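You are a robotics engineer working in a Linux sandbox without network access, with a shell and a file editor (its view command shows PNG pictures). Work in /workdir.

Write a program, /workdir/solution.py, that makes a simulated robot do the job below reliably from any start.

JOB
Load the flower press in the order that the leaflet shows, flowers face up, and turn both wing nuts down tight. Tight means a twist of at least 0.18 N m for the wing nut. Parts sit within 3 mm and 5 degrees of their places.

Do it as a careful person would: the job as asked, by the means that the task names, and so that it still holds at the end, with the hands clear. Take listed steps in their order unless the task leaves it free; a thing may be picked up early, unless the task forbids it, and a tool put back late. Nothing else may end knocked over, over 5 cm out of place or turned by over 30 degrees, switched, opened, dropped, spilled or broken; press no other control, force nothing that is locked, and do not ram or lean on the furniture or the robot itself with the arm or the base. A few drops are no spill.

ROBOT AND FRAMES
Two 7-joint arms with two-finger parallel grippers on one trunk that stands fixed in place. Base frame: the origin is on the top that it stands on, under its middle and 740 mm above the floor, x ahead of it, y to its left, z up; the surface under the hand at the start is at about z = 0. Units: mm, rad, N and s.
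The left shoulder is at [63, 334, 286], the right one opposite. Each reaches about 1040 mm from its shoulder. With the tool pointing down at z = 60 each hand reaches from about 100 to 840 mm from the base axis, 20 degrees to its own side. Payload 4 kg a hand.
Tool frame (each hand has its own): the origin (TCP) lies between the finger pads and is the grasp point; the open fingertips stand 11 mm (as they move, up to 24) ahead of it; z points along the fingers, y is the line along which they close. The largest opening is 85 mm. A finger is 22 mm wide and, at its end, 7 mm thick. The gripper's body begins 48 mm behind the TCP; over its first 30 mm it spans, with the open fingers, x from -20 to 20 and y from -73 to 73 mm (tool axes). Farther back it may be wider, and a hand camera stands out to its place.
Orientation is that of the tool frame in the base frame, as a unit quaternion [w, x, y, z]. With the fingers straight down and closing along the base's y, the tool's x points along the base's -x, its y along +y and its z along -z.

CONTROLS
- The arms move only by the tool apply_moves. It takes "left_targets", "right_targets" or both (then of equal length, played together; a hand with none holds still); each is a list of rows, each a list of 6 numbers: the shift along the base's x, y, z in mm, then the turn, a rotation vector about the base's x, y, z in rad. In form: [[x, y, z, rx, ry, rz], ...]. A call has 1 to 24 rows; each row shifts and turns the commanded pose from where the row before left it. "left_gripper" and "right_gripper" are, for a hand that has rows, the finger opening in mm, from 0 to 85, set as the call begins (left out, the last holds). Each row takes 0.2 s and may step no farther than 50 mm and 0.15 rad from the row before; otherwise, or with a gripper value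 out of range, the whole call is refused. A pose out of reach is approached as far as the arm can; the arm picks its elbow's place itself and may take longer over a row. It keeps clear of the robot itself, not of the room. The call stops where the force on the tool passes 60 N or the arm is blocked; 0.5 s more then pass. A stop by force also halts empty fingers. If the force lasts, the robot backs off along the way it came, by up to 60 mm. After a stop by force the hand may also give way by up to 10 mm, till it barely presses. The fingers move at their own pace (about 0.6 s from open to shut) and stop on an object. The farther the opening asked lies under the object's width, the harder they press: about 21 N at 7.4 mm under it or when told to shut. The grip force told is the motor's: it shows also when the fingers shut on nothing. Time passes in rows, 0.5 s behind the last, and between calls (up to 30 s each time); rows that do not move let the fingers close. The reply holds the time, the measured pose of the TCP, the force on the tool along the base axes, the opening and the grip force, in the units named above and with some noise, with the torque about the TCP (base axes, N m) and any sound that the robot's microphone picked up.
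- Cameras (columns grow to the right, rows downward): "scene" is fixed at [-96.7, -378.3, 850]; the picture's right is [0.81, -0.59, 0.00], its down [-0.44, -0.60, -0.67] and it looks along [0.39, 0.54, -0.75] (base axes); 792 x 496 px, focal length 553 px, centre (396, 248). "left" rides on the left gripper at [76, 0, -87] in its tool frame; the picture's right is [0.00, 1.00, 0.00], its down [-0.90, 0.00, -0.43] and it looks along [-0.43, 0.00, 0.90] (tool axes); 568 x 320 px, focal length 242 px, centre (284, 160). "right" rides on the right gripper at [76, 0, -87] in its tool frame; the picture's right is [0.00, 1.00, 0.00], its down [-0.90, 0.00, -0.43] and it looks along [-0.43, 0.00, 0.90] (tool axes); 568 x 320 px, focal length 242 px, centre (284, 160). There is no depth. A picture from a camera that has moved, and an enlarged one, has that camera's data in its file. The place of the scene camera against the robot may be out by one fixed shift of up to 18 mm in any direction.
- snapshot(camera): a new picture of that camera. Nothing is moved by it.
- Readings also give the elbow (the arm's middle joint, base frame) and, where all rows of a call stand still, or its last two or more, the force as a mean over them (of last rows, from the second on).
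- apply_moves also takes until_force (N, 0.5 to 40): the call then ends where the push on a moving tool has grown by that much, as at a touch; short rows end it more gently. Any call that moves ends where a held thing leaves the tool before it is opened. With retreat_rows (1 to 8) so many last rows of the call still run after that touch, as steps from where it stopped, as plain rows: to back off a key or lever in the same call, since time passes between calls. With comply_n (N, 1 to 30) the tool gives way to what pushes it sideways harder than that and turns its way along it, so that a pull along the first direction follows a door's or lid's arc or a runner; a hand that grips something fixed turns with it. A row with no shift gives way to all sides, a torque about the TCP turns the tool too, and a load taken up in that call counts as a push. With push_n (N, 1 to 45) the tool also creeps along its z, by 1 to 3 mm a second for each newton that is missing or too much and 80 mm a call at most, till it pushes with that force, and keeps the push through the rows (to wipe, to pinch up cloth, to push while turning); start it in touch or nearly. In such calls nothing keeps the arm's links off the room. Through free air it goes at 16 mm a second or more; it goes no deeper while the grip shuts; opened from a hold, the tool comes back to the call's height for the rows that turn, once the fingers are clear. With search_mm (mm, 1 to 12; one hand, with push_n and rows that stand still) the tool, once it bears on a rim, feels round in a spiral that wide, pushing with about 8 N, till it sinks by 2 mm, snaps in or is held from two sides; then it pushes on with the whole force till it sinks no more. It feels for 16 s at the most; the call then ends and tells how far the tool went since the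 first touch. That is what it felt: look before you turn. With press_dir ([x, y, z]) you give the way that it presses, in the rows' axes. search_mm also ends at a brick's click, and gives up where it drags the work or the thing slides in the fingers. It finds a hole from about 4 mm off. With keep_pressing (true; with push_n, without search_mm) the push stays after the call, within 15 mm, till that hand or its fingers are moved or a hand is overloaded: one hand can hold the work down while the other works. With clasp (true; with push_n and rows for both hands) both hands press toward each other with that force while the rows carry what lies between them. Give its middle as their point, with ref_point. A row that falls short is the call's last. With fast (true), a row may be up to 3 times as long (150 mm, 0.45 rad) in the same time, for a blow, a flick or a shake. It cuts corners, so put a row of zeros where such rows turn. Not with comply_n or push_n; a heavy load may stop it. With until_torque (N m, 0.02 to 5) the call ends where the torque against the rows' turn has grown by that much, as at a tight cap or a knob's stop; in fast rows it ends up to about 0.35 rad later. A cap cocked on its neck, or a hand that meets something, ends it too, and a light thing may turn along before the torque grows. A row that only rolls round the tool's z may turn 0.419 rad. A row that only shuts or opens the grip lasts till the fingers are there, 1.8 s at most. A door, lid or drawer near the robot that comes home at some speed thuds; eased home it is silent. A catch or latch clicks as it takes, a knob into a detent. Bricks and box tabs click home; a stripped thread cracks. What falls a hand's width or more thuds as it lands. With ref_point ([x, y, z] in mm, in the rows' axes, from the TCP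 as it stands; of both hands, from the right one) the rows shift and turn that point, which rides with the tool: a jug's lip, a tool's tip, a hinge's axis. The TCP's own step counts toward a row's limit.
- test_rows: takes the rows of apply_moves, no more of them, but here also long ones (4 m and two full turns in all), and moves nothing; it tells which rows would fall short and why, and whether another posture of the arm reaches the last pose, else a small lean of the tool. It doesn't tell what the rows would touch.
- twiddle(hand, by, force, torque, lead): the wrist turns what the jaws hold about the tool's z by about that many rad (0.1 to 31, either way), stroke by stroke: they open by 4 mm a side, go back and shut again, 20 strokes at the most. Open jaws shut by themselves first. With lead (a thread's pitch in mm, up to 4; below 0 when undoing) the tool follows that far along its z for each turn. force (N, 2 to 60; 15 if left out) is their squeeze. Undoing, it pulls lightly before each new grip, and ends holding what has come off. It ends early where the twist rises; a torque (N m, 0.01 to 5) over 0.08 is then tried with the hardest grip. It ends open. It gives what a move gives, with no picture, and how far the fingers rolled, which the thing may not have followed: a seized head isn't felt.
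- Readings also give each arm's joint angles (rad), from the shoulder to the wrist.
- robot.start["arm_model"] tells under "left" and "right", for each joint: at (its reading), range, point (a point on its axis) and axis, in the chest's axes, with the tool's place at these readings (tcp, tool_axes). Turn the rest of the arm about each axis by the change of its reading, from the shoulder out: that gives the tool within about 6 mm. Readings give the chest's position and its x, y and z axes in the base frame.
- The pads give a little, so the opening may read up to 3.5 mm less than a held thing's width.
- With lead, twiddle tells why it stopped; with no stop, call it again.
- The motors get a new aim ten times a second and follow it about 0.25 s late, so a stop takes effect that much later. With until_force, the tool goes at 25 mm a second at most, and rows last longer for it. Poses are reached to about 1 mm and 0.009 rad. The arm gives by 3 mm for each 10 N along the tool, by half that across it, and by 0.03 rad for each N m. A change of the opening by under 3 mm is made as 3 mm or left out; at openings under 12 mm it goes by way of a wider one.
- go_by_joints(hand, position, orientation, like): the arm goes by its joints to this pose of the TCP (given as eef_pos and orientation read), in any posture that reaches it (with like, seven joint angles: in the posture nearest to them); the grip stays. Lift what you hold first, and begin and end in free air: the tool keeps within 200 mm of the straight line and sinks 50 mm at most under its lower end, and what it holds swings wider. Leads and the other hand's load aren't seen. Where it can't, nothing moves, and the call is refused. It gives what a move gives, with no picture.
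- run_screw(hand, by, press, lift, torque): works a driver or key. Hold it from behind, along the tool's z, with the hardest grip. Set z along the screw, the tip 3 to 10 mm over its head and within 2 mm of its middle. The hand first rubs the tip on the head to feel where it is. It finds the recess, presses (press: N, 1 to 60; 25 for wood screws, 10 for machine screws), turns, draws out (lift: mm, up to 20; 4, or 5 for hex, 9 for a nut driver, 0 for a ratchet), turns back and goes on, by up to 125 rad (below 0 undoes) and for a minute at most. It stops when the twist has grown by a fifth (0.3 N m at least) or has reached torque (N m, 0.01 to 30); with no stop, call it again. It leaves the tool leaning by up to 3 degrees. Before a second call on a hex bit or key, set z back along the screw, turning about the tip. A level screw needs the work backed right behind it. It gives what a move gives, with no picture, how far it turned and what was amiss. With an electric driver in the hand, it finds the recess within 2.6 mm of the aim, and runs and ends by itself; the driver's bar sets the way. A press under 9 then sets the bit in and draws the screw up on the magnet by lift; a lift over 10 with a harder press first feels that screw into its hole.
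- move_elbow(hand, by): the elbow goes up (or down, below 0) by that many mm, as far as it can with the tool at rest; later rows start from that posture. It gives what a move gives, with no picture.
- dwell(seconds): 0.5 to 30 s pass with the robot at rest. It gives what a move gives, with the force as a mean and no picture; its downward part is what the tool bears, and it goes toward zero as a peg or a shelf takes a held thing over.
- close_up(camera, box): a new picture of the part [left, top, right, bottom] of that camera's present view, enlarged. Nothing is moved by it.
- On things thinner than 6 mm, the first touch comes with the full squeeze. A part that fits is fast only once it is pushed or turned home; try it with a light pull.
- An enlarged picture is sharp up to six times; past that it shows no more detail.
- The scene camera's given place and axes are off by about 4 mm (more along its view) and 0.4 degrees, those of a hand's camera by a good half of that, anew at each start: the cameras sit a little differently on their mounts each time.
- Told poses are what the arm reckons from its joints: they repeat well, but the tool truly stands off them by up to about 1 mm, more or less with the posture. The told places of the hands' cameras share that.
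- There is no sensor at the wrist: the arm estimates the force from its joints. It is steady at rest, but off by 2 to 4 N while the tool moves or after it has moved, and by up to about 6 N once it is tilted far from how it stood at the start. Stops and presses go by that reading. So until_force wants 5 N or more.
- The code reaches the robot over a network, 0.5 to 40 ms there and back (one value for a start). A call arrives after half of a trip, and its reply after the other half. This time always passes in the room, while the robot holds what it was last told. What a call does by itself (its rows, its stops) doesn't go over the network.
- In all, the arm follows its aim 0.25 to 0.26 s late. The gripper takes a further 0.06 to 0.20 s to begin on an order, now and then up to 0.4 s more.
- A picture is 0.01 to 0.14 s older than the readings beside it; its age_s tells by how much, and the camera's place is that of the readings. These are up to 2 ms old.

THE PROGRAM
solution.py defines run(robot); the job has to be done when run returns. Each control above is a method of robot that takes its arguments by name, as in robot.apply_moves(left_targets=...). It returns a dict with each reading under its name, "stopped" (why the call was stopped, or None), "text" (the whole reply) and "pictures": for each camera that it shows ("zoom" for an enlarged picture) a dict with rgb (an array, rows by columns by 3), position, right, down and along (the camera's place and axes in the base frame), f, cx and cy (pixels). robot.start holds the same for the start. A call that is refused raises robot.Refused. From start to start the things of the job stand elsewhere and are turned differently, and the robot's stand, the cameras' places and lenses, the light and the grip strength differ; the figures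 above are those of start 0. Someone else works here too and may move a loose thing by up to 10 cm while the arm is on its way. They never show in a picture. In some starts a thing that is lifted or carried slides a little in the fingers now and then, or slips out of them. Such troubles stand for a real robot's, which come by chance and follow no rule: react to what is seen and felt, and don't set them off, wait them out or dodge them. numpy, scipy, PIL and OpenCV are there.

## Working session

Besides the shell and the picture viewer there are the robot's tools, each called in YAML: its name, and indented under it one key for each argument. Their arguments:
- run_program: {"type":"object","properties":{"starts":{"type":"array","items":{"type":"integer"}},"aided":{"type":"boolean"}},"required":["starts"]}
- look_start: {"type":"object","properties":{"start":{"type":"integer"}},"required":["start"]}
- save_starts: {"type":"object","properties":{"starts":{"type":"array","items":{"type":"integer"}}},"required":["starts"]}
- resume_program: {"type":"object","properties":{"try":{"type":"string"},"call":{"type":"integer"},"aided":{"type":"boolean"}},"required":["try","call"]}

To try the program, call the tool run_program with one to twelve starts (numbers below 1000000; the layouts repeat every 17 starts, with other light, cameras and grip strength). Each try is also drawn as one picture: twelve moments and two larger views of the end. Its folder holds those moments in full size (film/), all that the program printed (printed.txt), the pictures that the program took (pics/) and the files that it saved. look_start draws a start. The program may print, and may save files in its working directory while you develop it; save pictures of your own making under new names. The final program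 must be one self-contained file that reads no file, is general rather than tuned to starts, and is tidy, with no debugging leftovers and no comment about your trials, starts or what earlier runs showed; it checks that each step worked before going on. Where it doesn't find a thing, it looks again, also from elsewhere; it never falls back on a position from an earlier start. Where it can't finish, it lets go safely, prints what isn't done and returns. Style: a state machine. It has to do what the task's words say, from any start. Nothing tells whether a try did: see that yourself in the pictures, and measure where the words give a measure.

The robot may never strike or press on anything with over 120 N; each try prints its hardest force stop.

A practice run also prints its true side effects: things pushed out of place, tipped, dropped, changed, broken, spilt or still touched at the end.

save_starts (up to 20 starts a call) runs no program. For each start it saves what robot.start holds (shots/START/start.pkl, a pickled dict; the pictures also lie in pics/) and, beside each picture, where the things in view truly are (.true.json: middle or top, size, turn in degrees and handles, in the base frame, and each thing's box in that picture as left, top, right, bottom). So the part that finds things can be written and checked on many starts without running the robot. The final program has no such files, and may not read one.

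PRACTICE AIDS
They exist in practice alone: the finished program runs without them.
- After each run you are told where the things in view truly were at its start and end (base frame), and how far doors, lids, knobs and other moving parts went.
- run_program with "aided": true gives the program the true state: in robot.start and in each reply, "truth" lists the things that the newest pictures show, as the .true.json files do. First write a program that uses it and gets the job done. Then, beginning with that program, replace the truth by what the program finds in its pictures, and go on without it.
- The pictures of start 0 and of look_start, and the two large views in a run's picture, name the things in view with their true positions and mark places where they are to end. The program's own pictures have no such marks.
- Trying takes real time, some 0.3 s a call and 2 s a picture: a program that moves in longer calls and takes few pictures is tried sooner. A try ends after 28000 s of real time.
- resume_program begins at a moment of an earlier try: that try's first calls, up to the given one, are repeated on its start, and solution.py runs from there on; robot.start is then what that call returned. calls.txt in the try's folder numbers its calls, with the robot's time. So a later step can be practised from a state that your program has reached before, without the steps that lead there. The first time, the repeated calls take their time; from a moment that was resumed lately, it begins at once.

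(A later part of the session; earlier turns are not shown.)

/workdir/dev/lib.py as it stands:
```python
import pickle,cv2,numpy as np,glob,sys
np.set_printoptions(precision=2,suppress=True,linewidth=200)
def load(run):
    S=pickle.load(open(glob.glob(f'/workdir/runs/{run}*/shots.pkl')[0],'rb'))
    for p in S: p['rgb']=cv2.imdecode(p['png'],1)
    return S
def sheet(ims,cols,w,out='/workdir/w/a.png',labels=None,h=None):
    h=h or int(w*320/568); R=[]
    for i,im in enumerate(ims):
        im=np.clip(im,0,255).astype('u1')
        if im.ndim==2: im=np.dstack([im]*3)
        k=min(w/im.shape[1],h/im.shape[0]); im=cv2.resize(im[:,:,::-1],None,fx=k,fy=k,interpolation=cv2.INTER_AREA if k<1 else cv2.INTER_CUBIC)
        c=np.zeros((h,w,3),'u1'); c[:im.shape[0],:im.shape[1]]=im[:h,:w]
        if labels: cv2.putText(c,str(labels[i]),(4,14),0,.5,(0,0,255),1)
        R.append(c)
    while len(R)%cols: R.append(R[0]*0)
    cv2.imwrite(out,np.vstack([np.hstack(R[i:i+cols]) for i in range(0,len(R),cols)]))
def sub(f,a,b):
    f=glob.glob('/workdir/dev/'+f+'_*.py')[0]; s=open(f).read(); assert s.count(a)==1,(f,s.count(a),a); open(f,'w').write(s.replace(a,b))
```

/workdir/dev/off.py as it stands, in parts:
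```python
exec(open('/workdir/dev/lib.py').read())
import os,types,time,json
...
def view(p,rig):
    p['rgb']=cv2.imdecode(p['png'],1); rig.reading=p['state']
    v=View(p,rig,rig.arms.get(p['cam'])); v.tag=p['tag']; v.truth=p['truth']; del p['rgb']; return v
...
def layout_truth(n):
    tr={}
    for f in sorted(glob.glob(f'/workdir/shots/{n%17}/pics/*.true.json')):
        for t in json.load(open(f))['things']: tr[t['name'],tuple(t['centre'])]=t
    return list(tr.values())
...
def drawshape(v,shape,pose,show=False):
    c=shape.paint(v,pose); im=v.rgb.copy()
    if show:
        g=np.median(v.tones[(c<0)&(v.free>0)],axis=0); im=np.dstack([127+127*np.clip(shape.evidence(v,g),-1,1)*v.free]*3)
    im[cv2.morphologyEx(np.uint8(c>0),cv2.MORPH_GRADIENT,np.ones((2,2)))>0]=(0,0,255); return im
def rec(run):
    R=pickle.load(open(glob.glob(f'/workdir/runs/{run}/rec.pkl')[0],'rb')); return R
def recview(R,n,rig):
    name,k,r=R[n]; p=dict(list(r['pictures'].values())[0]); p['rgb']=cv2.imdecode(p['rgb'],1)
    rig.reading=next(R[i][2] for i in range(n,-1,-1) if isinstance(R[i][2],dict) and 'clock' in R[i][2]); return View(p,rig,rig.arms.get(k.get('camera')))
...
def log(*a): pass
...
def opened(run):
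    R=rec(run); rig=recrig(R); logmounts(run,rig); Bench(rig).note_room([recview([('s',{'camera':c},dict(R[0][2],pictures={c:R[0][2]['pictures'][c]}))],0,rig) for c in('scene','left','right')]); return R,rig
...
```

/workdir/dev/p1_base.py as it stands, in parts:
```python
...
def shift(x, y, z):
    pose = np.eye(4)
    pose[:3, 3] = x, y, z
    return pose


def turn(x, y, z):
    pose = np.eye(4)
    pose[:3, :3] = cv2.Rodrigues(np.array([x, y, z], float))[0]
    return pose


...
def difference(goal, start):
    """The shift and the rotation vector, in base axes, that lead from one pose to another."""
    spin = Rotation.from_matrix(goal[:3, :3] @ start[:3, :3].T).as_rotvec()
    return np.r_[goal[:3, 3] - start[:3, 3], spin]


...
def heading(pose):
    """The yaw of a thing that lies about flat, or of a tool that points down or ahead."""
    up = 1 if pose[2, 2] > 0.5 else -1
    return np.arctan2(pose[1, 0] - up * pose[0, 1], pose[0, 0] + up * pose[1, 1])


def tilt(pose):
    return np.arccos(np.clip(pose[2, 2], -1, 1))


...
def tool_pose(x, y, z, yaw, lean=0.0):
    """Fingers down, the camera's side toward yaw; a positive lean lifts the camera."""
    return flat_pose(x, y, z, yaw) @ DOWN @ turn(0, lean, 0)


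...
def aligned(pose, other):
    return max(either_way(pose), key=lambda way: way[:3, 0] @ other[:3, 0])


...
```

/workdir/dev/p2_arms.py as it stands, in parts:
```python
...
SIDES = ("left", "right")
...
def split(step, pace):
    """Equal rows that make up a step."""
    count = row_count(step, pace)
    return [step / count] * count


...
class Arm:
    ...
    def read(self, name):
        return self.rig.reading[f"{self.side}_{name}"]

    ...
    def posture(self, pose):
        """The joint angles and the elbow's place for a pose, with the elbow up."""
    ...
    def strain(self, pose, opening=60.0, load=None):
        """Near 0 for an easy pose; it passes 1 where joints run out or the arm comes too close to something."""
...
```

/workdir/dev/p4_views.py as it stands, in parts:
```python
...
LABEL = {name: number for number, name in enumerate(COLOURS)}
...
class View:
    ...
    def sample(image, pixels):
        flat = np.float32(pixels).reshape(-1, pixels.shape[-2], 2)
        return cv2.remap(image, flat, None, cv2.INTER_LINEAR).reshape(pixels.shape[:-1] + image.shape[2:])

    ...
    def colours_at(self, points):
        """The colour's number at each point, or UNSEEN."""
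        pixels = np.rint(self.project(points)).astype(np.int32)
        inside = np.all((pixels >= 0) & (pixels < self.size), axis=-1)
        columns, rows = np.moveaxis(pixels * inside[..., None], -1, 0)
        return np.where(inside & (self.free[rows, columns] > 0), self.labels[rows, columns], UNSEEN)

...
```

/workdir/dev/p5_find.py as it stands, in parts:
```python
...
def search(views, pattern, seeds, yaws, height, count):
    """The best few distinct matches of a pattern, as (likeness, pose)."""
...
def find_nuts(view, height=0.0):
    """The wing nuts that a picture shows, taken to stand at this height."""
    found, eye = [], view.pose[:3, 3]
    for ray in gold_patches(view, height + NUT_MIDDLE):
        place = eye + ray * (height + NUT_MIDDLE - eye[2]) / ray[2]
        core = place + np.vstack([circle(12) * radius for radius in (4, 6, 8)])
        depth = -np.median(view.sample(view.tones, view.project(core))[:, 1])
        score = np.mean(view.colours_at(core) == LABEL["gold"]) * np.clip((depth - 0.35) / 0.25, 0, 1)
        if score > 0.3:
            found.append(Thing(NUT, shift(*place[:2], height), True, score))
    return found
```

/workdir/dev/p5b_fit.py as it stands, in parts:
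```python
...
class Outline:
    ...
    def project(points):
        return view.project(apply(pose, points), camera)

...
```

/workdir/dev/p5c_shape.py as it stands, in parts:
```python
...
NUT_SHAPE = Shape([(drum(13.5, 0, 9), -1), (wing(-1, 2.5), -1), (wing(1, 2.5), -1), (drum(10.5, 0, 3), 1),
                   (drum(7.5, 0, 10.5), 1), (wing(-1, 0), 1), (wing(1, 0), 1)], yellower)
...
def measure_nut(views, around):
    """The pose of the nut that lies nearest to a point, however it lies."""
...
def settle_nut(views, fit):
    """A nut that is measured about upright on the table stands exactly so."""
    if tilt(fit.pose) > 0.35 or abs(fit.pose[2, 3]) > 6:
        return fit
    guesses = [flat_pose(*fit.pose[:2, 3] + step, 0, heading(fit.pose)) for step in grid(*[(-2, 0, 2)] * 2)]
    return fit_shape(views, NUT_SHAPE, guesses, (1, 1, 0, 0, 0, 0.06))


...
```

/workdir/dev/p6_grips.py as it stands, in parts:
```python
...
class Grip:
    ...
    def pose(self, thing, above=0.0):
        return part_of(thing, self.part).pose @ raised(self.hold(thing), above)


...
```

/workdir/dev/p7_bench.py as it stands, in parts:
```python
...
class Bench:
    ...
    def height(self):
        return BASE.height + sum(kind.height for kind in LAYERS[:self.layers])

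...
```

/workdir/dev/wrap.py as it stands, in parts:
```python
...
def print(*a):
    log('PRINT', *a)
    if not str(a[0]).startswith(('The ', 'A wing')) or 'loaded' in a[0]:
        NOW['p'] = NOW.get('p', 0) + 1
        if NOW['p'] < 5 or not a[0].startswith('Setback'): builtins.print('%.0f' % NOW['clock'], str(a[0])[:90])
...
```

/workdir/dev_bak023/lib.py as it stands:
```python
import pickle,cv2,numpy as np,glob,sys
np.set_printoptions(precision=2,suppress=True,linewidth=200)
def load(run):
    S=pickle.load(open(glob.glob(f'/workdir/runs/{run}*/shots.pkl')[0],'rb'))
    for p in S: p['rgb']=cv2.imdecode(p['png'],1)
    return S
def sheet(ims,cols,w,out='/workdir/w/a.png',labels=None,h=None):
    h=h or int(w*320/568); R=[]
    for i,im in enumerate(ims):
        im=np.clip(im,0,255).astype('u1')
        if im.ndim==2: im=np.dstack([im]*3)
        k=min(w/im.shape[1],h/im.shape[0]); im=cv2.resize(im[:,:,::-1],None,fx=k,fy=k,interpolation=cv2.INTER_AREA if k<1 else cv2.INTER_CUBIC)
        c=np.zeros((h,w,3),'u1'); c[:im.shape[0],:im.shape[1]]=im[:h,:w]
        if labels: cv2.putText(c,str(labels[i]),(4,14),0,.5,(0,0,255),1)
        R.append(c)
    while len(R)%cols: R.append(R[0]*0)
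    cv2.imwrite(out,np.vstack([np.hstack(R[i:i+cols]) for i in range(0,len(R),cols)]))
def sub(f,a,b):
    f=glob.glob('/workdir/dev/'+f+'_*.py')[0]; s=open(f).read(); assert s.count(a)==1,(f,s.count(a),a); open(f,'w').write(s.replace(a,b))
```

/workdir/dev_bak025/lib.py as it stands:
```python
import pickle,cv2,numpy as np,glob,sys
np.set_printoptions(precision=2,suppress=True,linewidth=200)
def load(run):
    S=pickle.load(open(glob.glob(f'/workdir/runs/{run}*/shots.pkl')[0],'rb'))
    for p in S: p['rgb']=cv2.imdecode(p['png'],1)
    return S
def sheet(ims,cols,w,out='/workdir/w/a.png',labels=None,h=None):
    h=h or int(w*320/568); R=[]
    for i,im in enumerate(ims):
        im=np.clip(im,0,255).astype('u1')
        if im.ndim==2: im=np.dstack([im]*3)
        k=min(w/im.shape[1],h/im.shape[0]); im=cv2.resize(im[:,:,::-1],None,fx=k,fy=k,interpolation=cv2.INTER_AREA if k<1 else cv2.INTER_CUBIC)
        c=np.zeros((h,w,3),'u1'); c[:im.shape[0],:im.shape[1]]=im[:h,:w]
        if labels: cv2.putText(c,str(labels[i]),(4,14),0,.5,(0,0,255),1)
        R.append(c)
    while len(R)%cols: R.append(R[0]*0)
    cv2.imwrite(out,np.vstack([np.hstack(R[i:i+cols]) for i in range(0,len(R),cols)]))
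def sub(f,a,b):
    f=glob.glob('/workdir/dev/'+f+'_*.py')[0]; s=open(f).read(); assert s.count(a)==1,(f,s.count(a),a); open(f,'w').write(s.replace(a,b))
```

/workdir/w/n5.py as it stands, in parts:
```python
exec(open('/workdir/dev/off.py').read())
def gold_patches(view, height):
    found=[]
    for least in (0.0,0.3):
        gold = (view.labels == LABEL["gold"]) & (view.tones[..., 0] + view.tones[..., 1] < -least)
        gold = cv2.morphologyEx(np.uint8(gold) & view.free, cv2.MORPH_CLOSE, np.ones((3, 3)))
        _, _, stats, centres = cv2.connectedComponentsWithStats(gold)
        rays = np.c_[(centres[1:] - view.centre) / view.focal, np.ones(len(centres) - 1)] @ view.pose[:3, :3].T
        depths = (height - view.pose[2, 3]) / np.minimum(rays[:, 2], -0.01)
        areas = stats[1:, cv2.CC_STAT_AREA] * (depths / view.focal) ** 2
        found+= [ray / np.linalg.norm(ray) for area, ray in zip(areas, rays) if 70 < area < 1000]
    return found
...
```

```bash
cd /workdir; python3 - <<'E'
exec(open('dev/lib.py').read())
sub('p5','''def gold_patches(view, height):
    """The rays to gold patches that would have about a nut's size at this height."""
    gold = cv2.morphologyEx(np.uint8(view.labels == LABEL["gold"]) & view.free, cv2.MORPH_CLOSE, np.ones((3, 3)))
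    _, _, stats, centres = cv2.connectedComponentsWithStats(gold)
    rays = np.c_[(centres[1:] - view.centre) / view.focal, np.ones(len(centres) - 1)] @ view.pose[:3, :3].T
    depths = (height - view.pose[2, 3]) / np.minimum(rays[:, 2], -0.01)
    areas = stats[1:, cv2.CC_STAT_AREA] * (depths / view.focal) ** 2
    return [ray / np.linalg.norm(ray) for area, ray in zip(areas, rays) if 70 < area < 1000]
''','''def brassiness(tones):
    """About 0.4 for brass, and 0.1 for the shaded wood whose colour is much like it."""
    return -tones[..., 0] - tones[..., 1]


def gold_patches(view, height):
    """The rays to gold patches that would have about a nut's size at this height."""
    gold, found = view.labels == LABEL["gold"], []
    for mask in (gold, gold & (brassiness(view.tones) > 0.3)):
        mask = cv2.morphologyEx(np.uint8(mask) & view.free, cv2.MORPH_CLOSE, np.ones((3, 3)))
        _, _, stats, centres = cv2.connectedComponentsWithStats(mask)
        rays = np.c_[(centres[1:] - view.centre) / view.focal, np.ones(len(centres) - 1)] @ view.pose[:3, :3].T
        depths = (height - view.pose[2, 3]) / np.minimum(rays[:, 2], -0.01)
        areas = stats[1:, cv2.CC_STAT_AREA] * (depths / view.focal) ** 2
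        found += [ray / np.linalg.norm(ray) for area, ray in zip(areas, rays) if 70 < area < 1000]
    return found
''')
sub('p5','''        depth = -np.median(view.sample(view.tones, view.project(core))[:, 1])
        score = np.mean(view.colours_at(core) == LABEL["gold"]) * np.clip((depth - 0.35) / 0.25, 0, 1)
''','''        tones = view.sample(view.tones, view.project(core))
        depth = min((-np.median(tones[:, 1]) - 0.35) / 0.25, (np.median(brassiness(tones)) - 0.1) / 0.15, 1)
        score = depth * np.mean(view.colours_at(core) == LABEL["gold"])
''')
E
cat > w/n6.py <<'E'
exec(open('/workdir/dev/off.py').read())
import re
def yellower2(view, ground):
    glare = (view.rgb[..., :2].min(axis=2) > 245) & (view.rgb[..., 2] < view.rgb[..., 1] - 12)
    return np.where(glare, 1.0, np.minimum((ground[1] - view.tones[..., 1] - 0.26) / 0.12,(brassiness(view.tones)-0.14)/0.1))
ims=[]
for run in sys.argv[1:]:
    R,rig=opened(run); L=open(f'/workdir/runs/{run}/log.txt').read().split('\n'); ch=None; st=None
    for l in L:
        if ' STATE ' in l: st=l.split()[-1]
        if ' measure wing' in l and st=='examine':
            n=int(l.split()[0]); ids=[i for i in range(n,n-14,-1) if R[i][0]=='close_up'][:2]
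            p=np.array(re.findall(r'\[([^\]]*)\]',l)[0].split(),float)
            V=[recview(R,i,rig) for i in ids]; F=[]
            for ev in (yellower,yellower2):
                NUT_SHAPE.evidence=ev; F.append(settle_nut(V,measure_nut(V,p+(0,0,5))))
            d=difference(aligned(F[1].pose,F[0].pose),F[0].pose)
            print(run[-3:],n,p.round(),'sup %.2f %.2f'%(F[0].support,F[1].support),'tilt %.0f %.0f'%(np.degrees(tilt(F[0].pose)),np.degrees(tilt(F[1].pose))),d[:3].round(1),np.degrees(np.linalg.norm(d[3:])).round())
            if np.linalg.norm(d[:3])>1.5 or np.linalg.norm(d[3:])>.2: ims+=[drawshape(v,NUT_SHAPE,f.pose) for f in F for v in V]
if ims: sheet(ims[:40],8,170,h=125)
E
time python3 w/n6.py 025_start119 025_start124 025_start125 025_start126 025_start118
```

```text
119 780 [249.   0.   0.] sup 0.87 0.83 tilt 0 0 [-0. -0.  0.] 0.0
119 814 [128.  92.   0.] sup 0.88 0.86 tilt 0 0 [-0.  -0.1  0. ] 0.0
119 853 [133. 145.   0.] sup 0.91 0.88 tilt 0 0 [-0.  0.  0.] 0.0
119 878 [184.  37.   0.] sup 0.89 0.86 tilt 0 0 [0.1 0.  0. ] 0.0
119 913 [209. 171.  67.] sup 0.79 0.79 tilt 150 150 [0. 0. 0.] 0.0
119 935 [175. 190.  46.] sup 0.78 0.78 tilt 0 0 [0. 0. 0.] 0.0
119 955 [174. 190.  47.] sup 0.80 0.80 tilt 0 0 [0. 0. 0.] 0.0
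119 986 [175. 191.  47.] sup 0.71 0.71 tilt 0 0 [0. 0. 0.] 0.0
119 1008 [175. 191.  45.] sup 0.81 0.81 tilt 0 0 [0. 0. 0.] 0.0
119 1031 [359. 214.   0.] sup 0.92 0.89 tilt 0 0 [0.  0.1 0. ] 0.0
119 1061 [217. 159.  58.] sup 0.92 0.92 tilt 111 111 [0. 0. 0.] 0.0
119 1088 [452.  18.   0.] sup 0.89 0.86 tilt 0 0 [ 0. -0.  0.] 0.0
119 1118 [172. 186.  52.] sup 0.78 0.78 tilt 35 33 [-0.7 -0.1 -1.2] 3.0
119 1149 [320. 132.   0.] sup 0.87 0.85 tilt 0 0 [0. 0. 0.] 0.0
119 1187 [265. 259.   0.] sup 0.88 0.83 tilt 0 0 [ 0.1 -0.1  0. ] 0.0
124 440 [173. 102.   0.] sup 0.88 0.86 tilt 0 0 [-0.  0.  0.] 1.0
124 472 [184. 194.   0.] sup 0.93 0.91 tilt 0 0 [0.1 0.  0. ] 0.0
124 500 [395.  76.   0.] sup 0.89 0.87 tilt 0 0 [0.1 0.1 0. ] 0.0
124 523 [429.  28.   0.] sup 0.92 0.92 tilt 0 0 [0.1 0.2 0. ] 0.0
124 558 [271. 364.  17.] sup 0.84 0.80 tilt 56 46 [-1.4  1.  -4.6] 18.0
124 583 [326. 150.  47.] sup 0.85 0.85 tilt 0 0 [0. 0. 0.] 0.0
124 623 [272. 364.  19.] sup 0.85 0.86 tilt 64 61 [-0.3 -0.4  0.1] 6.0
124 670 [269.  93.   0.] sup 0.92 0.88 tilt 0 0 [ 0.  -0.1  0. ] 0.0
124 696 [208.  46.   0.] sup 0.93 0.92 tilt 0 0 [0.  0.1 0. ] 0.0
124 728 [324. 177.  48.] sup 0.90 0.90 tilt 0 0 [0. 0. 0.] 0.0
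124 776 [ 196. -170.    0.] sup 0.90 0.86 tilt 0 0 [-0. -0.  0.] 0.0
125 399 [202.  -9.   0.] sup 0.91 0.88 tilt 0 0 [-0.  0.  0.] 0.0
125 429 [176. 121.   0.] sup 0.90 0.88 tilt 0 0 [0.1 0.  0. ] 0.0
125 462 [342. 125.  48.] sup 0.87 0.87 tilt 0 0 [0. 0. 0.] 0.0
126 727 [211. -47.   0.] sup 0.91 0.89 tilt 0 0 [-0.   0.1  0. ] 0.0
126 760 [180. 151.   0.] sup 0.89 0.85 tilt 0 0 [0.1 0.1 0. ] 1.0
126 791 [144. 191.   0.] sup 0.94 0.91 tilt 0 0 [0.  0.1 0. ] 0.0
126 832 [399. 101.   0.] sup 0.87 0.84 tilt 0 0 [ 0.1 -0.   0. ] 0.0
126 867 [324.  99.  67.] sup 0.65 0.65 tilt 153 153 [0. 0. 0.] 0.0
126 892 [323.  98.  49.] sup 0.66 0.66 tilt 0 0 [0. 0. 0.] 0.0
126 919 [378. 280.   0.] sup 0.90 0.87 tilt 0 0 [-0.  -0.1  0. ] 0.0
126 961 [ 266. -121.   12.] sup 0.98 0.97 tilt 116 116 [0. 0. 0.] 0.0
126 1000 [652. -85.   0.] sup 0.90 0.87 tilt 0 0 [ 0.1 -0.1  0. ] 0.0
126 1023 [732. -80.   0.] sup 0.84 0.81 tilt 0 0 [0. 0. 0.] 0.0
126 1052 [ 584. -201.    0.] sup 0.89 0.86 tilt 0 0 [ 0. -0.  0.] 0.0
126 1080 [ 572. -161.    0.] sup 0.93 0.91 tilt 0 0 [ 0. -0.  0.] 0.0
118 422 [191. -44.   0.] sup 0.93 0.92 tilt 0 0 [0.  0.1 0. ] 0.0
118 456 [147. 133.   0.] sup 0.86 0.82 tilt 0 0 [ 0. -0.  0.] 0.0
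118 487 [281.  78.   0.] sup 0.87 0.88 tilt 0 0 [-0.1 -0.   0. ] 0.0
118 511 [253.   0.   0.] sup 0.91 0.90 tilt 0 0 [-0.  0.  0.] 0.0
118 541 [111. 184.   0.] sup 0.90 0.86 tilt 0 0 [ 0. -0.  0.] 0.0
118 581 [330. 110.  49.] sup 0.81 0.81 tilt 0 0 [0. 0. 0.] 0.0
118 608 [330. 109.  48.] sup 0.83 0.83 tilt 0 0 [0. 0. 0.] 0.0
118 634 [231.  89.   0.] sup 0.91 0.89 tilt 0 0 [0.1 0.  0. ] 0.0
118 660 [327. 183.  49.] sup 0.89 0.89 tilt 0 0 [0. 0. 0.] 0.0
118 683 [399. 261.   0.] sup 0.89 0.86 tilt 0 0 [0.1 0.  0. ] 0.0
118 724 [ 139. -149.    0.] sup 0.94 0.93 tilt 0 0 [-0.1 -0.1  0. ] 0.0
real	1m35.442s
user	1m35.020s
sys	0m0.427s
```

```bash
cd /workdir; cat > w/q1.py <<'E'
exec(open('/workdir/dev/off.py').read())
for d in sorted(glob.glob('/workdir/runs/02[2-5]_start*')):
    run=d.split('/')[-1]; R=rec(run); s=run[:3]+' '+run[9:].rjust(4)
    for side in SIDES:
        Q=np.array([r[side+'_joint angles'] for _,_,r in R if isinstance(r,dict) and 'clock' in r])
        E=np.array([r[side+'_elbow'] for _,_,r in R if isinstance(r,dict) and 'clock' in r])
        s+='  | %s q6min %5.2f q5max %4.1f q3max %4.1f q7max %4.2f elbz %3.0f ey %4.0f'%(side[0],Q[:,5].min(),abs(Q[:,4]).max(),abs(Q[3:,2]).max(),abs(Q[:,6]).max(),E[:,2].min(),(E[:,1]*(1 if side=='left' else -1)).max())
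    print(s, sum(n=='go_by_joints' for n,_,_ in R))
E
python3 w/q1.py
```

```text
022   17  | l q6min  0.10 q5max  0.8 q3max  3.0 q7max 3.05 elbz 610 ey  497  | r q6min  0.34 q5max  1.2 q3max  0.8 q7max 2.46 elbz 419 ey  355 3
022   19  | l q6min  0.16 q5max  0.5 q3max  0.8 q7max 2.88 elbz 628 ey  374  | r q6min  0.28 q5max  0.9 q3max  0.9 q7max 2.48 elbz 413 ey  374 0
022   20  | l q6min  0.36 q5max  0.8 q3max  0.9 q7max 2.70 elbz 574 ey  349  | r q6min  0.29 q5max  0.6 q3max  0.8 q7max 2.64 elbz 467 ey  367 0
022   21  | l q6min  0.81 q5max  0.6 q3max  1.0 q7max 2.48 elbz 539 ey  339  | r q6min  0.14 q5max  0.6 q3max  1.5 q7max 2.86 elbz 463 ey  444 0
022   22  | l q6min  0.34 q5max  0.4 q3max  1.3 q7max 2.98 elbz 633 ey  387  | r q6min  0.18 q5max  1.2 q3max  0.8 q7max 2.54 elbz 448 ey  371 0
022   24  | l q6min  0.05 q5max  0.7 q3max  1.3 q7max 2.59 elbz 563 ey  377  | r q6min  0.31 q5max  0.6 q3max  0.9 q7max 2.78 elbz 489 ey  403 0
022   26  | l q6min  0.38 q5max  0.8 q3max  0.8 q7max 2.60 elbz 593 ey  358  | r q6min  0.27 q5max  0.5 q3max  1.1 q7max 2.70 elbz 440 ey  396 0
022   28  | l q6min  0.29 q5max  0.8 q3max  1.0 q7max 2.39 elbz 612 ey  339  | r q6min  0.35 q5max  0.8 q3max  1.1 q7max 2.84 elbz 493 ey  358 0
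022   29  | l q6min  0.13 q5max  0.4 q3max  0.7 q7max 2.89 elbz 629 ey  432  | r q6min  0.27 q5max  1.0 q3max  1.1 q7max 2.62 elbz 439 ey  382 0
022   31  | l q6min  0.17 q5max  0.3 q3max  0.7 q7max 2.96 elbz 588 ey  416  | r q6min  0.27 q5max  1.0 q3max  0.8 q7max 2.47 elbz 427 ey  360 0
022   32  | l q6min  0.43 q5max  0.4 q3max  1.0 q7max 3.00 elbz 623 ey  430  | r q6min  0.29 q5max  1.1 q3max  0.8 q7max 2.77 elbz 417 ey  359 0
022   33  | l q6min  0.08 q5max  1.4 q3max  3.0 q7max 3.01 elbz 389 ey  564  | r q6min  0.11 q5max  1.2 q3max  0.8 q7max 2.59 elbz 452 ey  367 15
023   13  | l q6min  0.13 q5max  0.7 q3max  0.7 q7max 2.85 elbz 569 ey  480  | r q6min  0.25 q5max  0.6 q3max  0.7 q7max 2.56 elbz 461 ey  361 0
023   17  | l q6min  0.48 q5max  0.7 q3max  1.4 q7max 2.94 elbz 625 ey  385  | r q6min  0.33 q5max  0.9 q3max  1.0 q7max 2.45 elbz 421 ey  358 0
023   33  | l q6min  0.13 q5max  1.1 q3max  3.0 q7max 3.01 elbz 599 ey  564  | r q6min  0.34 q5max  0.8 q3max  0.9 q7max 2.58 elbz 451 ey  360 1
023   34  | l q6min  0.48 q5max  0.6 q3max  0.9 q7max 3.06 elbz 625 ey  465  | r q6min  0.33 q5max  0.9 q3max  1.0 q7max 2.45 elbz 414 ey  378 0
023   49  | l q6min  0.53 q5max  0.4 q3max  1.1 q7max 3.01 elbz 614 ey  367  | r q6min  0.28 q5max  1.2 q3max  1.0 q7max 2.68 elbz 412 ey  361 0
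023   51  | l q6min  0.43 q5max  0.6 q3max  0.8 q7max 3.05 elbz 624 ey  485  | r q6min  0.33 q5max  0.9 q3max  1.0 q7max 2.44 elbz 416 ey  361 0
024  103  | l q6min  0.36 q5max  0.4 q3max  0.8 q7max 2.61 elbz 591 ey  376  | r q6min  0.39 q5max  0.8 q3max  0.7 q7max 2.54 elbz 399 ey  358 10
024  104  | l q6min  0.15 q5max  0.4 q3max  0.7 q7max 2.83 elbz 544 ey  386  | r q6min  0.30 q5max  0.6 q3max  0.7 q7max 2.47 elbz 415 ey  368 0
024  105  | l q6min  0.34 q5max  0.4 q3max  0.8 q7max 2.64 elbz 617 ey  353  | r q6min  0.23 q5max  0.6 q3max  1.1 q7max 2.77 elbz 372 ey  432 0
024  106  | l q6min  0.22 q5max  0.7 q3max  0.9 q7max 2.48 elbz 543 ey  343  | r q6min  0.11 q5max  1.2 q3max  1.8 q7max 2.71 elbz 461 ey  515 10
024  107  | l q6min  0.28 q5max  0.6 q3max  1.4 q7max 3.01 elbz 635 ey  494  | r q6min -0.05 q5max  1.7 q3max  0.9 q7max 2.62 elbz 449 ey  370 0
024  108  | l q6min  0.24 q5max  0.4 q3max  0.8 q7max 2.70 elbz 555 ey  387  | r q6min  0.33 q5max  1.2 q3max  0.7 q7max 2.61 elbz 383 ey  417 0
024  109  | l q6min -0.01 q5max  1.2 q3max  1.4 q7max 2.81 elbz 395 ey  431  | r q6min  0.32 q5max  0.7 q3max  0.9 q7max 2.85 elbz 467 ey  403 0
024  110  | l q6min  0.46 q5max  0.4 q3max  0.9 q7max 2.52 elbz 574 ey  339  | r q6min  0.37 q5max  0.7 q3max  1.6 q7max 3.03 elbz 472 ey  538 0
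024  111  | l q6min  0.33 q5max  0.8 q3max  0.8 q7max 2.65 elbz 576 ey  375  | r q6min  0.28 q5max  0.5 q3max  0.9 q7max 2.86 elbz 439 ey  400 0
024  112  | l q6min  0.17 q5max  0.4 q3max  0.7 q7max 2.58 elbz 582 ey  378  | r q6min  0.29 q5max  1.1 q3max  0.8 q7max 2.59 elbz 394 ey  359 0
024  113  | l q6min  0.32 q5max  0.8 q3max  1.0 q7max 2.56 elbz 573 ey  373  | r q6min  0.36 q5max  0.7 q3max  1.1 q7max 2.79 elbz 496 ey  405 0
024  114  | l q6min  0.18 q5max  1.0 q3max  2.8 q7max 2.96 elbz 607 ey  561  | r q6min  0.25 q5max  1.0 q3max  1.1 q7max 2.39 elbz 309 ey  384 0
025  115  | l q6min  0.24 q5max  1.7 q3max  0.9 q7max 2.94 elbz 498 ey  503  | r q6min -2.05 q5max  3.1 q3max  2.6 q7max 3.07 elbz 460 ey  522 1
025  116  | l q6min  0.30 q5max  2.0 q3max  1.3 q7max 3.06 elbz 445 ey  517  | r q6min -2.06 q5max  3.1 q3max  2.4 q7max 3.08 elbz 427 ey  445 8
025  117  | l q6min -2.05 q5max  3.0 q3max  2.4 q7max 3.06 elbz 453 ey  498  | r q6min  0.27 q5max  1.8 q3max  1.0 q7max 2.80 elbz 417 ey  408 3
025  118  | l q6min  0.19 q5max  2.0 q3max  1.4 q7max 3.05 elbz 534 ey  480  | r q6min  0.43 q5max  1.6 q3max  0.9 q7max 2.77 elbz 453 ey  394 0
025  119  | l q6min -2.05 q5max  3.1 q3max  2.2 q7max 3.06 elbz 411 ey  668  | r q6min  0.00 q5max  1.7 q3max  1.3 q7max 2.77 elbz 331 ey  451 1
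025  120  | l q6min  0.38 q5max  1.6 q3max  0.9 q7max 2.90 elbz 602 ey  454  | r q6min  0.35 q5max  1.7 q3max  0.9 q7max 2.76 elbz 393 ey  420 0
025  121  | l q6min  0.16 q5max  1.0 q3max  2.8 q7max 3.02 elbz 530 ey  570  | r q6min -0.01 q5max  0.8 q3max  1.3 q7max 2.54 elbz 415 ey  449 1
025  122  | l q6min -2.05 q5max  3.0 q3max  2.4 q7max 3.07 elbz 294 ey  496  | r q6min -2.05 q5max  2.7 q3max  2.6 q7max 3.07 elbz 407 ey  413 3
025  123  | l q6min  0.02 q5max  1.8 q3max  1.0 q7max 2.89 elbz 409 ey  463  | r q6min  0.14 q5max  1.6 q3max  1.2 q7max 2.85 elbz 432 ey  520 0
025  124  | l q6min -2.05 q5max  3.1 q3max  2.6 q7max 3.07 elbz 105 ey  701  | r q6min -1.83 q5max  3.1 q3max  1.0 q7max 3.05 elbz 388 ey  396 3
025  125  | l q6min  0.26 q5max  1.7 q3max  1.1 q7max 2.90 elbz 453 ey  460  | r q6min -2.05 q5max  3.0 q3max  2.4 q7max 3.06 elbz 449 ey  505 1
025  126  | l q6min -0.00 q5max  1.7 q3max  1.3 q7max 2.77 elbz 317 ey  429  | r q6min -2.05 q5max  3.1 q3max  2.1 q7max 3.07 elbz 274 ey  452 9
```

```bash
cd /workdir; cat > w/h1.py <<'E'
exec(open('/workdir/dev/off.py').read())
R,rig=opened('025_start116')
res=[]
for x,z,psi in itertools.product((360,400,440,480),(250,300,350,420),(-0.6,-0.3,0,0.3,0.6,0.9)):
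    row=[]
    for side,arm in rig.arms.items():
        toward=-np.sign(arm.shoulder[1])*np.pi/2
        p=shift(x,0,z)@turn(0,psi,0)@tool_pose(0,0,0,toward,np.pi/2)
        for back in (0,70):
            q=p@shift(0,0,-back); row.append(arm.strain(q))
    arm=rig.arms['right']; p=shift(x,0,z)@turn(0,psi,0)@tool_pose(0,0,0,np.pi/2,np.pi/2)
    res.append((sum(row),x,z,psi,np.round(row,1),arm.posture(p)[0],heading(p)))
for r in sorted(res,key=first)[:14]: print(*r)
print([r for r in res if r[1:4]==(400,350,0)])
print(rig.furniture[:,:3].min(0),rig.furniture[:,:3].max(0))
for n in range(17):
    L=[t for t in layout_truth(n) if 'leaf' in t['name']]
    print(n,[(t['centre'],t['yaw']) for t in L])
E
python3 w/h1.py
```

```text
2.8887299436953393 360 420 0.3 [0.8 0.5 0.8 0.7] [ 0.07  0.32  0.    2.26 -1.63  1.53  2.28] 1.2707963267948967
2.8887299436953393 360 420 0.6 [0.8 0.5 0.8 0.7] [ 0.07  0.32  0.    2.26 -1.63  1.53  1.98] 0.9707963267948966
2.8887299436953393 360 420 0.9 [0.8 0.5 0.8 0.7] [ 0.07  0.32  0.    2.26 -1.63  1.53  1.68] 0.6707963267948965
3.1645622292381748 400 250 0.9 [0.9 0.5 0.9 1. ] [ 0.06  0.85  0.    2.21 -1.63  1.57  2.16] 0.6707963267948965
3.1691343791319397 400 300 0.6 [0.9 0.5 0.8 1. ] [ 0.06  0.7   0.    2.22 -1.63  1.56  2.32] 0.9707963267948966
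3.1691343791319397 400 300 0.9 [0.9 0.5 0.8 1. ] [ 0.06  0.7   0.    2.22 -1.63  1.56  2.02] 0.6707963267948965
3.17891055180806 400 350 0.9 [0.8 0.5 0.8 1. ] [ 0.06  0.56  0.    2.2  -1.63  1.55  1.86] 0.6707963267948965
3.1789105518080603 400 350 0.6 [0.8 0.5 0.8 1. ] [ 0.06  0.56  0.    2.2  -1.63  1.55  2.16] 0.9707963267948966
3.2033396685580007 400 420 0.9 [0.8 0.5 0.8 1. ] [ 0.06  0.38  0.    2.14 -1.62  1.54  1.62] 0.6707963267948965
3.2033396685580016 400 420 0.3 [0.8 0.5 0.8 1. ] [ 0.06  0.38  0.    2.14 -1.62  1.54  2.22] 1.2707963267948967
3.2033396685580016 400 420 0.6 [0.8 0.5 0.8 1. ] [ 0.06  0.38  0.    2.14 -1.62  1.54  1.92] 0.9707963267948966
3.2171251188433034 400 250 0.6 [0.9 0.5 0.9 1. ] [ 0.06  0.85  0.    2.21 -1.63  1.57  2.46] 0.9707963267948966
3.2329234877812882 400 350 0.3 [0.9 0.5 0.9 1. ] [ 0.06  0.56  0.    2.2  -1.63  1.55  2.46] 1.2707963267948967
3.240571168623579 360 350 0.6 [1.  0.5 1.  0.8] [ 0.07  0.52  0.    2.33 -1.64  1.55  2.25] 0.9707963267948966
[(5.10041820419717, 400, 350, 0, array([1.3, 1. , 1.3, 1.5]), array([ 0.06,  0.56,  0.  ,  2.2 , -1.63,  1.55,  2.76]), np.float64(1.5707963267948966))]
[510.94  -2.6    7.07] [690.12 401.25 250.37]
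0 [([607.0, 185.0, 133.0], -82.0)]
1 [([615.0, 129.0, 133.0], -79.0)]
2 [([615.0, 199.0, 133.0], -79.0)]
3 [([615.0, 129.0, 133.0], -79.0)]
4 [([650.0, 23.0, 133.0], -79.0)]
5 [([615.0, 200.0, 133.0], -79.0)]
6 [([615.0, 129.0, 133.0], -79.0)]
7 [([615.0, 129.0, 133.0], -79.0)]
8 [([650.0, 23.0, 133.0], -79.0)]
9 [([615.0, 129.0, 133.0], -79.0)]
10 [([615.0, 200.0, 133.0], -79.0)]
11 [([615.0, 58.0, 133.0], -79.0)]
12 [([615.0, 199.0, 133.0], -79.0)]
13 [([615.0, 129.0, 133.0], -79.0)]
14 [([615.0, 199.0, 133.0], -79.0)]
15 [([615.0, 200.0, 133.0], -79.0)]
16 [([615.0, 200.0, 133.0], -79.0)]
```

```bash
cd /workdir; for s in 115 118; do echo "== $s"; sed -n '/FLIP/,/top board is in/p' runs/025_start$s/log.txt | grep -E "FLIP|Setback|handover|hold|measure|closed|down|spot| grip |is in|turn_over" | cut -c1-170 | head -44; done
```

```text
== 115
 111  136 FLIP
 111  136 STATE turn_over
 118  147 hold 0.71 0.22 6.08 [ 5.95 -0.07 -3.97  0.    0.01 -0.  ]
 125  161 handover -11.74 0.77
 133  174 hold 0.85 0.24 4.59 [ 1.28 -1.31  1.19  0.    0.04  0.01]
 137  180 hold 0.96 0.12 10.94 [-10.81  -0.32  -0.38   0.04  -0.01  -0.  ]
 137  180 PRINT Setback: the violet blotter does not show its face
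 138  181 spot [ 465.88 -152.11   11.89] -1.05 0.14
 159  213 measure violet blotter 0.94 0.10 [ 452.15 -127.94    0.  ] [119.7   0. ] False
 159  213 grip 0.37 right violet blotter 0 3.14 0 68
 162  215 measure violet blotter 0.94 0.10 [ 452.11 -127.86    0.  ] [119.66   0.  ] False
 164  217 down -0.33 0.97
 165  219 closed 54.00
 167  220 hold 1.00 0.16 1.09 [-1.02 -0.36  0.59 -0.   -0.   -0.  ]
 167  220 STATE turn_over
 169  224 STOP apply_moves stopped in row 5 (right hand): the held thing left the tool; the commanded pose is now the measured one
 169  224 PRINT Setback: the right hand stopped in row 5 (right hand): the held thing left the tool
 182  237 measure violet blotter 0.93 0.08 [ 499.29 -197.87    0.  ] [138.77   0.  ] False
 182  237 grip 0.38 right violet blotter 0 3.14 0 68
 185  239 measure violet blotter 0.90 0.07 [ 499.2  -197.92    0.  ] [138.72   0.  ] False
 190  243 down -0.13 0.88
 191  245 closed 54.00
 193  246 hold 1.00 0.16 0.83 [-0.46 -0.17  0.67 -0.   -0.    0.  ]
 193  246 STATE turn_over
 202  261 hold 0.93 0.13 1.22 [-0.11 -0.14 -0.17 -0.   -0.01 -0.  ]
 208  272 handover -0.74 0.95
 225  301 STOP apply_moves stopped in row 7 (right hand): the arm was blocked (upper arm on something outside); the commanded pose is now the measured one
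 225  301 PRINT Setback: the right hand stopped in row 7 (right hand): the arm was blocked (upper arm on something outside)
 238  338 spot [211.16 -27.07  12.61] 2.62 0.17
 261  376 measure violet blotter 0.93 0.08 [237.76 -42.38   0.  ] [150.   0.] True
 261  376 grip 0.65 right violet blotter 0 3.14 0 68
 264  378 measure violet blotter 0.94 0.08 [237.64 -42.47   0.  ] [150.06   0.  ] True
 266  380 down 0.37 0.56
 267  382 closed 54.00
 269  383 hold 1.00 0.13 0.86 [-0.23 -0.51  0.48 -0.   -0.    0.  ]
 271  385 hold 0.99 0.15 0.21 [ 0.06  0.17 -0.13 -0.    0.    0.  ]
 273  387 hold 1.00 0.15 0.09 [-0.04  0.02 -0.01 -0.   -0.   -0.  ]
 276  390 hold 0.98 0.15 0.35 [ 0.03 -0.07  0.2  -0.    0.    0.  ]
 280  393 hold 0.98 0.17 0.27 [ 0.26  0.03 -0.1  -0.   -0.   -0.  ]
 284  397 PRINT The violet blotter is in the press.
 294  409 measure felt pad 0.96 0.09 [405.03 382.57  12.  ] [90.46  0.  ] True
 294  409 grip 0.88 left felt pad 0 0 0 68
 297  411 measure felt pad 0.95 0.06 [405.1  382.59  12.  ] [90.43  0.  ] True
 299  413 down 0.67 1.28
== 118
 104  127 FLIP
 104  127 STATE turn_over
 110  136 hold 0.95 0.21 2.02 [ 0.56 -0.08  0.22 -0.    0.02 -0.  ]
 119  151 handover -8.06 1.11
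 127  165 hold 0.95 0.09 4.24 [-1.58  0.39  1.38  0.    0.03 -0.  ]
 143  191 hold 0.97 0.22 20.22 [-9.67  0.11 -7.52  0.01 -0.13 -0.  ]
 143  191 PRINT Setback: the violet blotter does not show its face
 144  193 spot [215.18  77.02  14.88] 0.00 0.39
 169  238 measure violet blotter 0.95 0.24 [181.18  77.84   0.  ] [-0.07  0.  ] False
 169  238 grip 0.36 right violet blotter 0 3.14 0 68
 172  241 measure violet blotter 0.95 0.11 [181.17  77.84   0.  ] [-0.01  0.  ] False
 174  243 down -0.63 1.15
 175  245 closed 54.10
 176  246 STOP apply_moves stopped in row 4 (right hand): the held thing left the tool; the commanded pose is now the measured one
 176  246 PRINT Setback: the right hand stopped in row 4 (right hand): the held thing left the tool
 197  275 measure violet blotter 0.97 0.27 [180.69  82.44   0.  ] [0.96 0.  ] False
 197  275 grip 1.87 right violet blotter -12 3.14 0 63
 200  278 measure violet blotter 0.95 0.12 [180.42  82.52   0.  ] [0.87 0.  ] False
 202  280 down 0.27 0.62
 203  282 closed 54.10
 205  283 hold 0.94 0.07 1.32 [-0.34  0.47  1.21  0.    0.   -0.01]
 205  283 STATE turn_over
 210  291 hold 0.90 0.09 1.18 [ 0.16 -0.23  0.21 -0.   -0.01 -0.  ]
 219  307 handover 12.06 1.33
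 227  320 hold 0.95 0.61 3.71 [-0.13  0.23  0.82 -0.    0.03 -0.01]
 238  338 hold 0.95 0.56 5.25 [-4.06  0.34  1.08  0.   -0.04  0.  ]
 240  341 hold 0.96 0.56 0.08 [-0.04 -0.02  0.    0.   -0.   -0.  ]
 243  344 hold 0.94 0.55 0.22 [ 0.02 -0.05  0.12  0.   -0.   -0.  ]
 249  348 hold 0.90 0.56 0.13 [ 0.16  0.01 -0.06 -0.    0.    0.  ]
 253  352 PRINT The violet blotter is in the press.
 260  360 measure felt pad 0.94 0.08 [398.41 445.25  12.  ] [93.93  0.  ] True
 260  360 grip 0.85 left felt pad 0 0 0.20 68
 263  362 measure felt pad 0.95 0.08 [398.31 445.3   12.  ] [93.93  0.  ] True
 266  365 down 0.10 0.62
 267  367 closed 54.10
 269  368 hold 0.93 0.23 2.19 [ 0.54  0.47  1.73  0.   -0.   -0.  ]
 275  378 hold 0.93 0.19 1.27 [ 0.2  -0.1  -0.16  0.    0.01  0.  ]
 277  380 hold 0.93 0.22 2.87 [ 0.12  0.38 -0.87  0.   -0.02 -0.01]
 280  383 hold 0.96 0.17 0.63 [-0.17 -0.21 -0.23  0.    0.   -0.  ]
 286  388 hold 0.93 0.20 1.31 [ 1.27 -0.11 -0.    0.    0.    0.  ]
 290  393 PRINT The felt pad is in the press.
 301  406 measure daisy blotter 0.94 0.08 [ 339.23 -141.51   12.  ] [104.48   0.  ] True
 301  406 grip 0.78 right daisy blotter 0 3.14 0.20 68
 304  409 measure daisy blotter 0.84 0.08 [ 339.25 -141.29   12.  ] [104.56   0.  ] True
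```

```bash
cd /workdir; cat > w/s1.py <<'E'
import glob,re,collections
tot=collections.Counter()
for d in sorted(glob.glob('/workdir/runs/02[1-5]_start*')):
    z=None; cur=None; ev=[]
    for l in open(d+'/log.txt'):
        if ' measure ' in l:
            m=re.search(r'measure (\D+) [\d.]+ [\d.]+ \[([^\]]*)\]',l); kind=m.group(1); z=float(m.group(2).split()[2])
        if ' closed ' in l: cur=['nut' if 'nut' in kind else 'board' if 'board' in kind else 'T' if z<3 else 'R' if abs(z-12)<.1 else 'S',0]; ev.append(cur)
        if cur and 'Setback' in l and ('left the tool' in l or 'left the fingers' in l): cur[1]=1; cur=None
        if 'DROP' in l or 'is in the press' in l or 'STATE turn_nut' in l: cur=None
    print(d.split('/')[-1],' '.join(k+'!'*b for k,b in ev))
    for k,b in ev: tot[k,b]+=1
print(sorted(tot.items()))
E
python3 w/s1.py
```

```text
021_start0 
021_start1 
021_start10 
021_start13 
021_start15 
021_start4 
021_start6 
021_start8 
022_start17 
022_start19 
022_start20 
022_start21 
022_start22 
022_start24 
022_start26 
022_start28 
022_start29 
022_start31 
022_start32 
022_start33 
023_start13 
023_start17 
023_start33 
023_start34 
023_start49 
023_start51 
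024_start103 
024_start104 
024_start105 
024_start106 
024_start107 
024_start108 
024_start109 
024_start110 
024_start111 
024_start112 
024_start113 
024_start114 
025_start115 R R T! T T R R R board nut nut nut nut nut nut nut nut nut
025_start116 R R T T T T T T T T T T T
025_start117 R R T T R R R board nut nut nut nut nut nut nut nut nut
025_start118 R R T! T R R R board nut nut nut nut nut nut nut nut nut nut
025_start119 R R T T T T T T T T! R R R R board nut nut nut nut nut nut nut nut nut nut nut
025_start120 R R R R T R board nut nut nut nut nut nut nut nut nut
025_start121 R R R R R R board nut nut nut nut nut! nut nut nut nut nut
025_start122 R R T! T! T R R R board nut nut! nut! nut! nut nut nut nut! nut nut nut
025_start123 R R R R T R board nut nut nut nut nut nut nut nut nut nut
025_start124 R R T R R R board nut nut nut nut nut nut nut nut nut
025_start125 R R T! T R R R board nut nut nut
025_start126 R R R R T T! T! S T R board! board nut nut nut nut nut nut! nut nut nut! nut
[(('R', 0), 59), (('S', 0), 1), (('T', 0), 30), (('T', 1), 8), (('board', 0), 11), (('board', 1), 1), (('nut', 0), 94), (('nut', 1), 7)]
```

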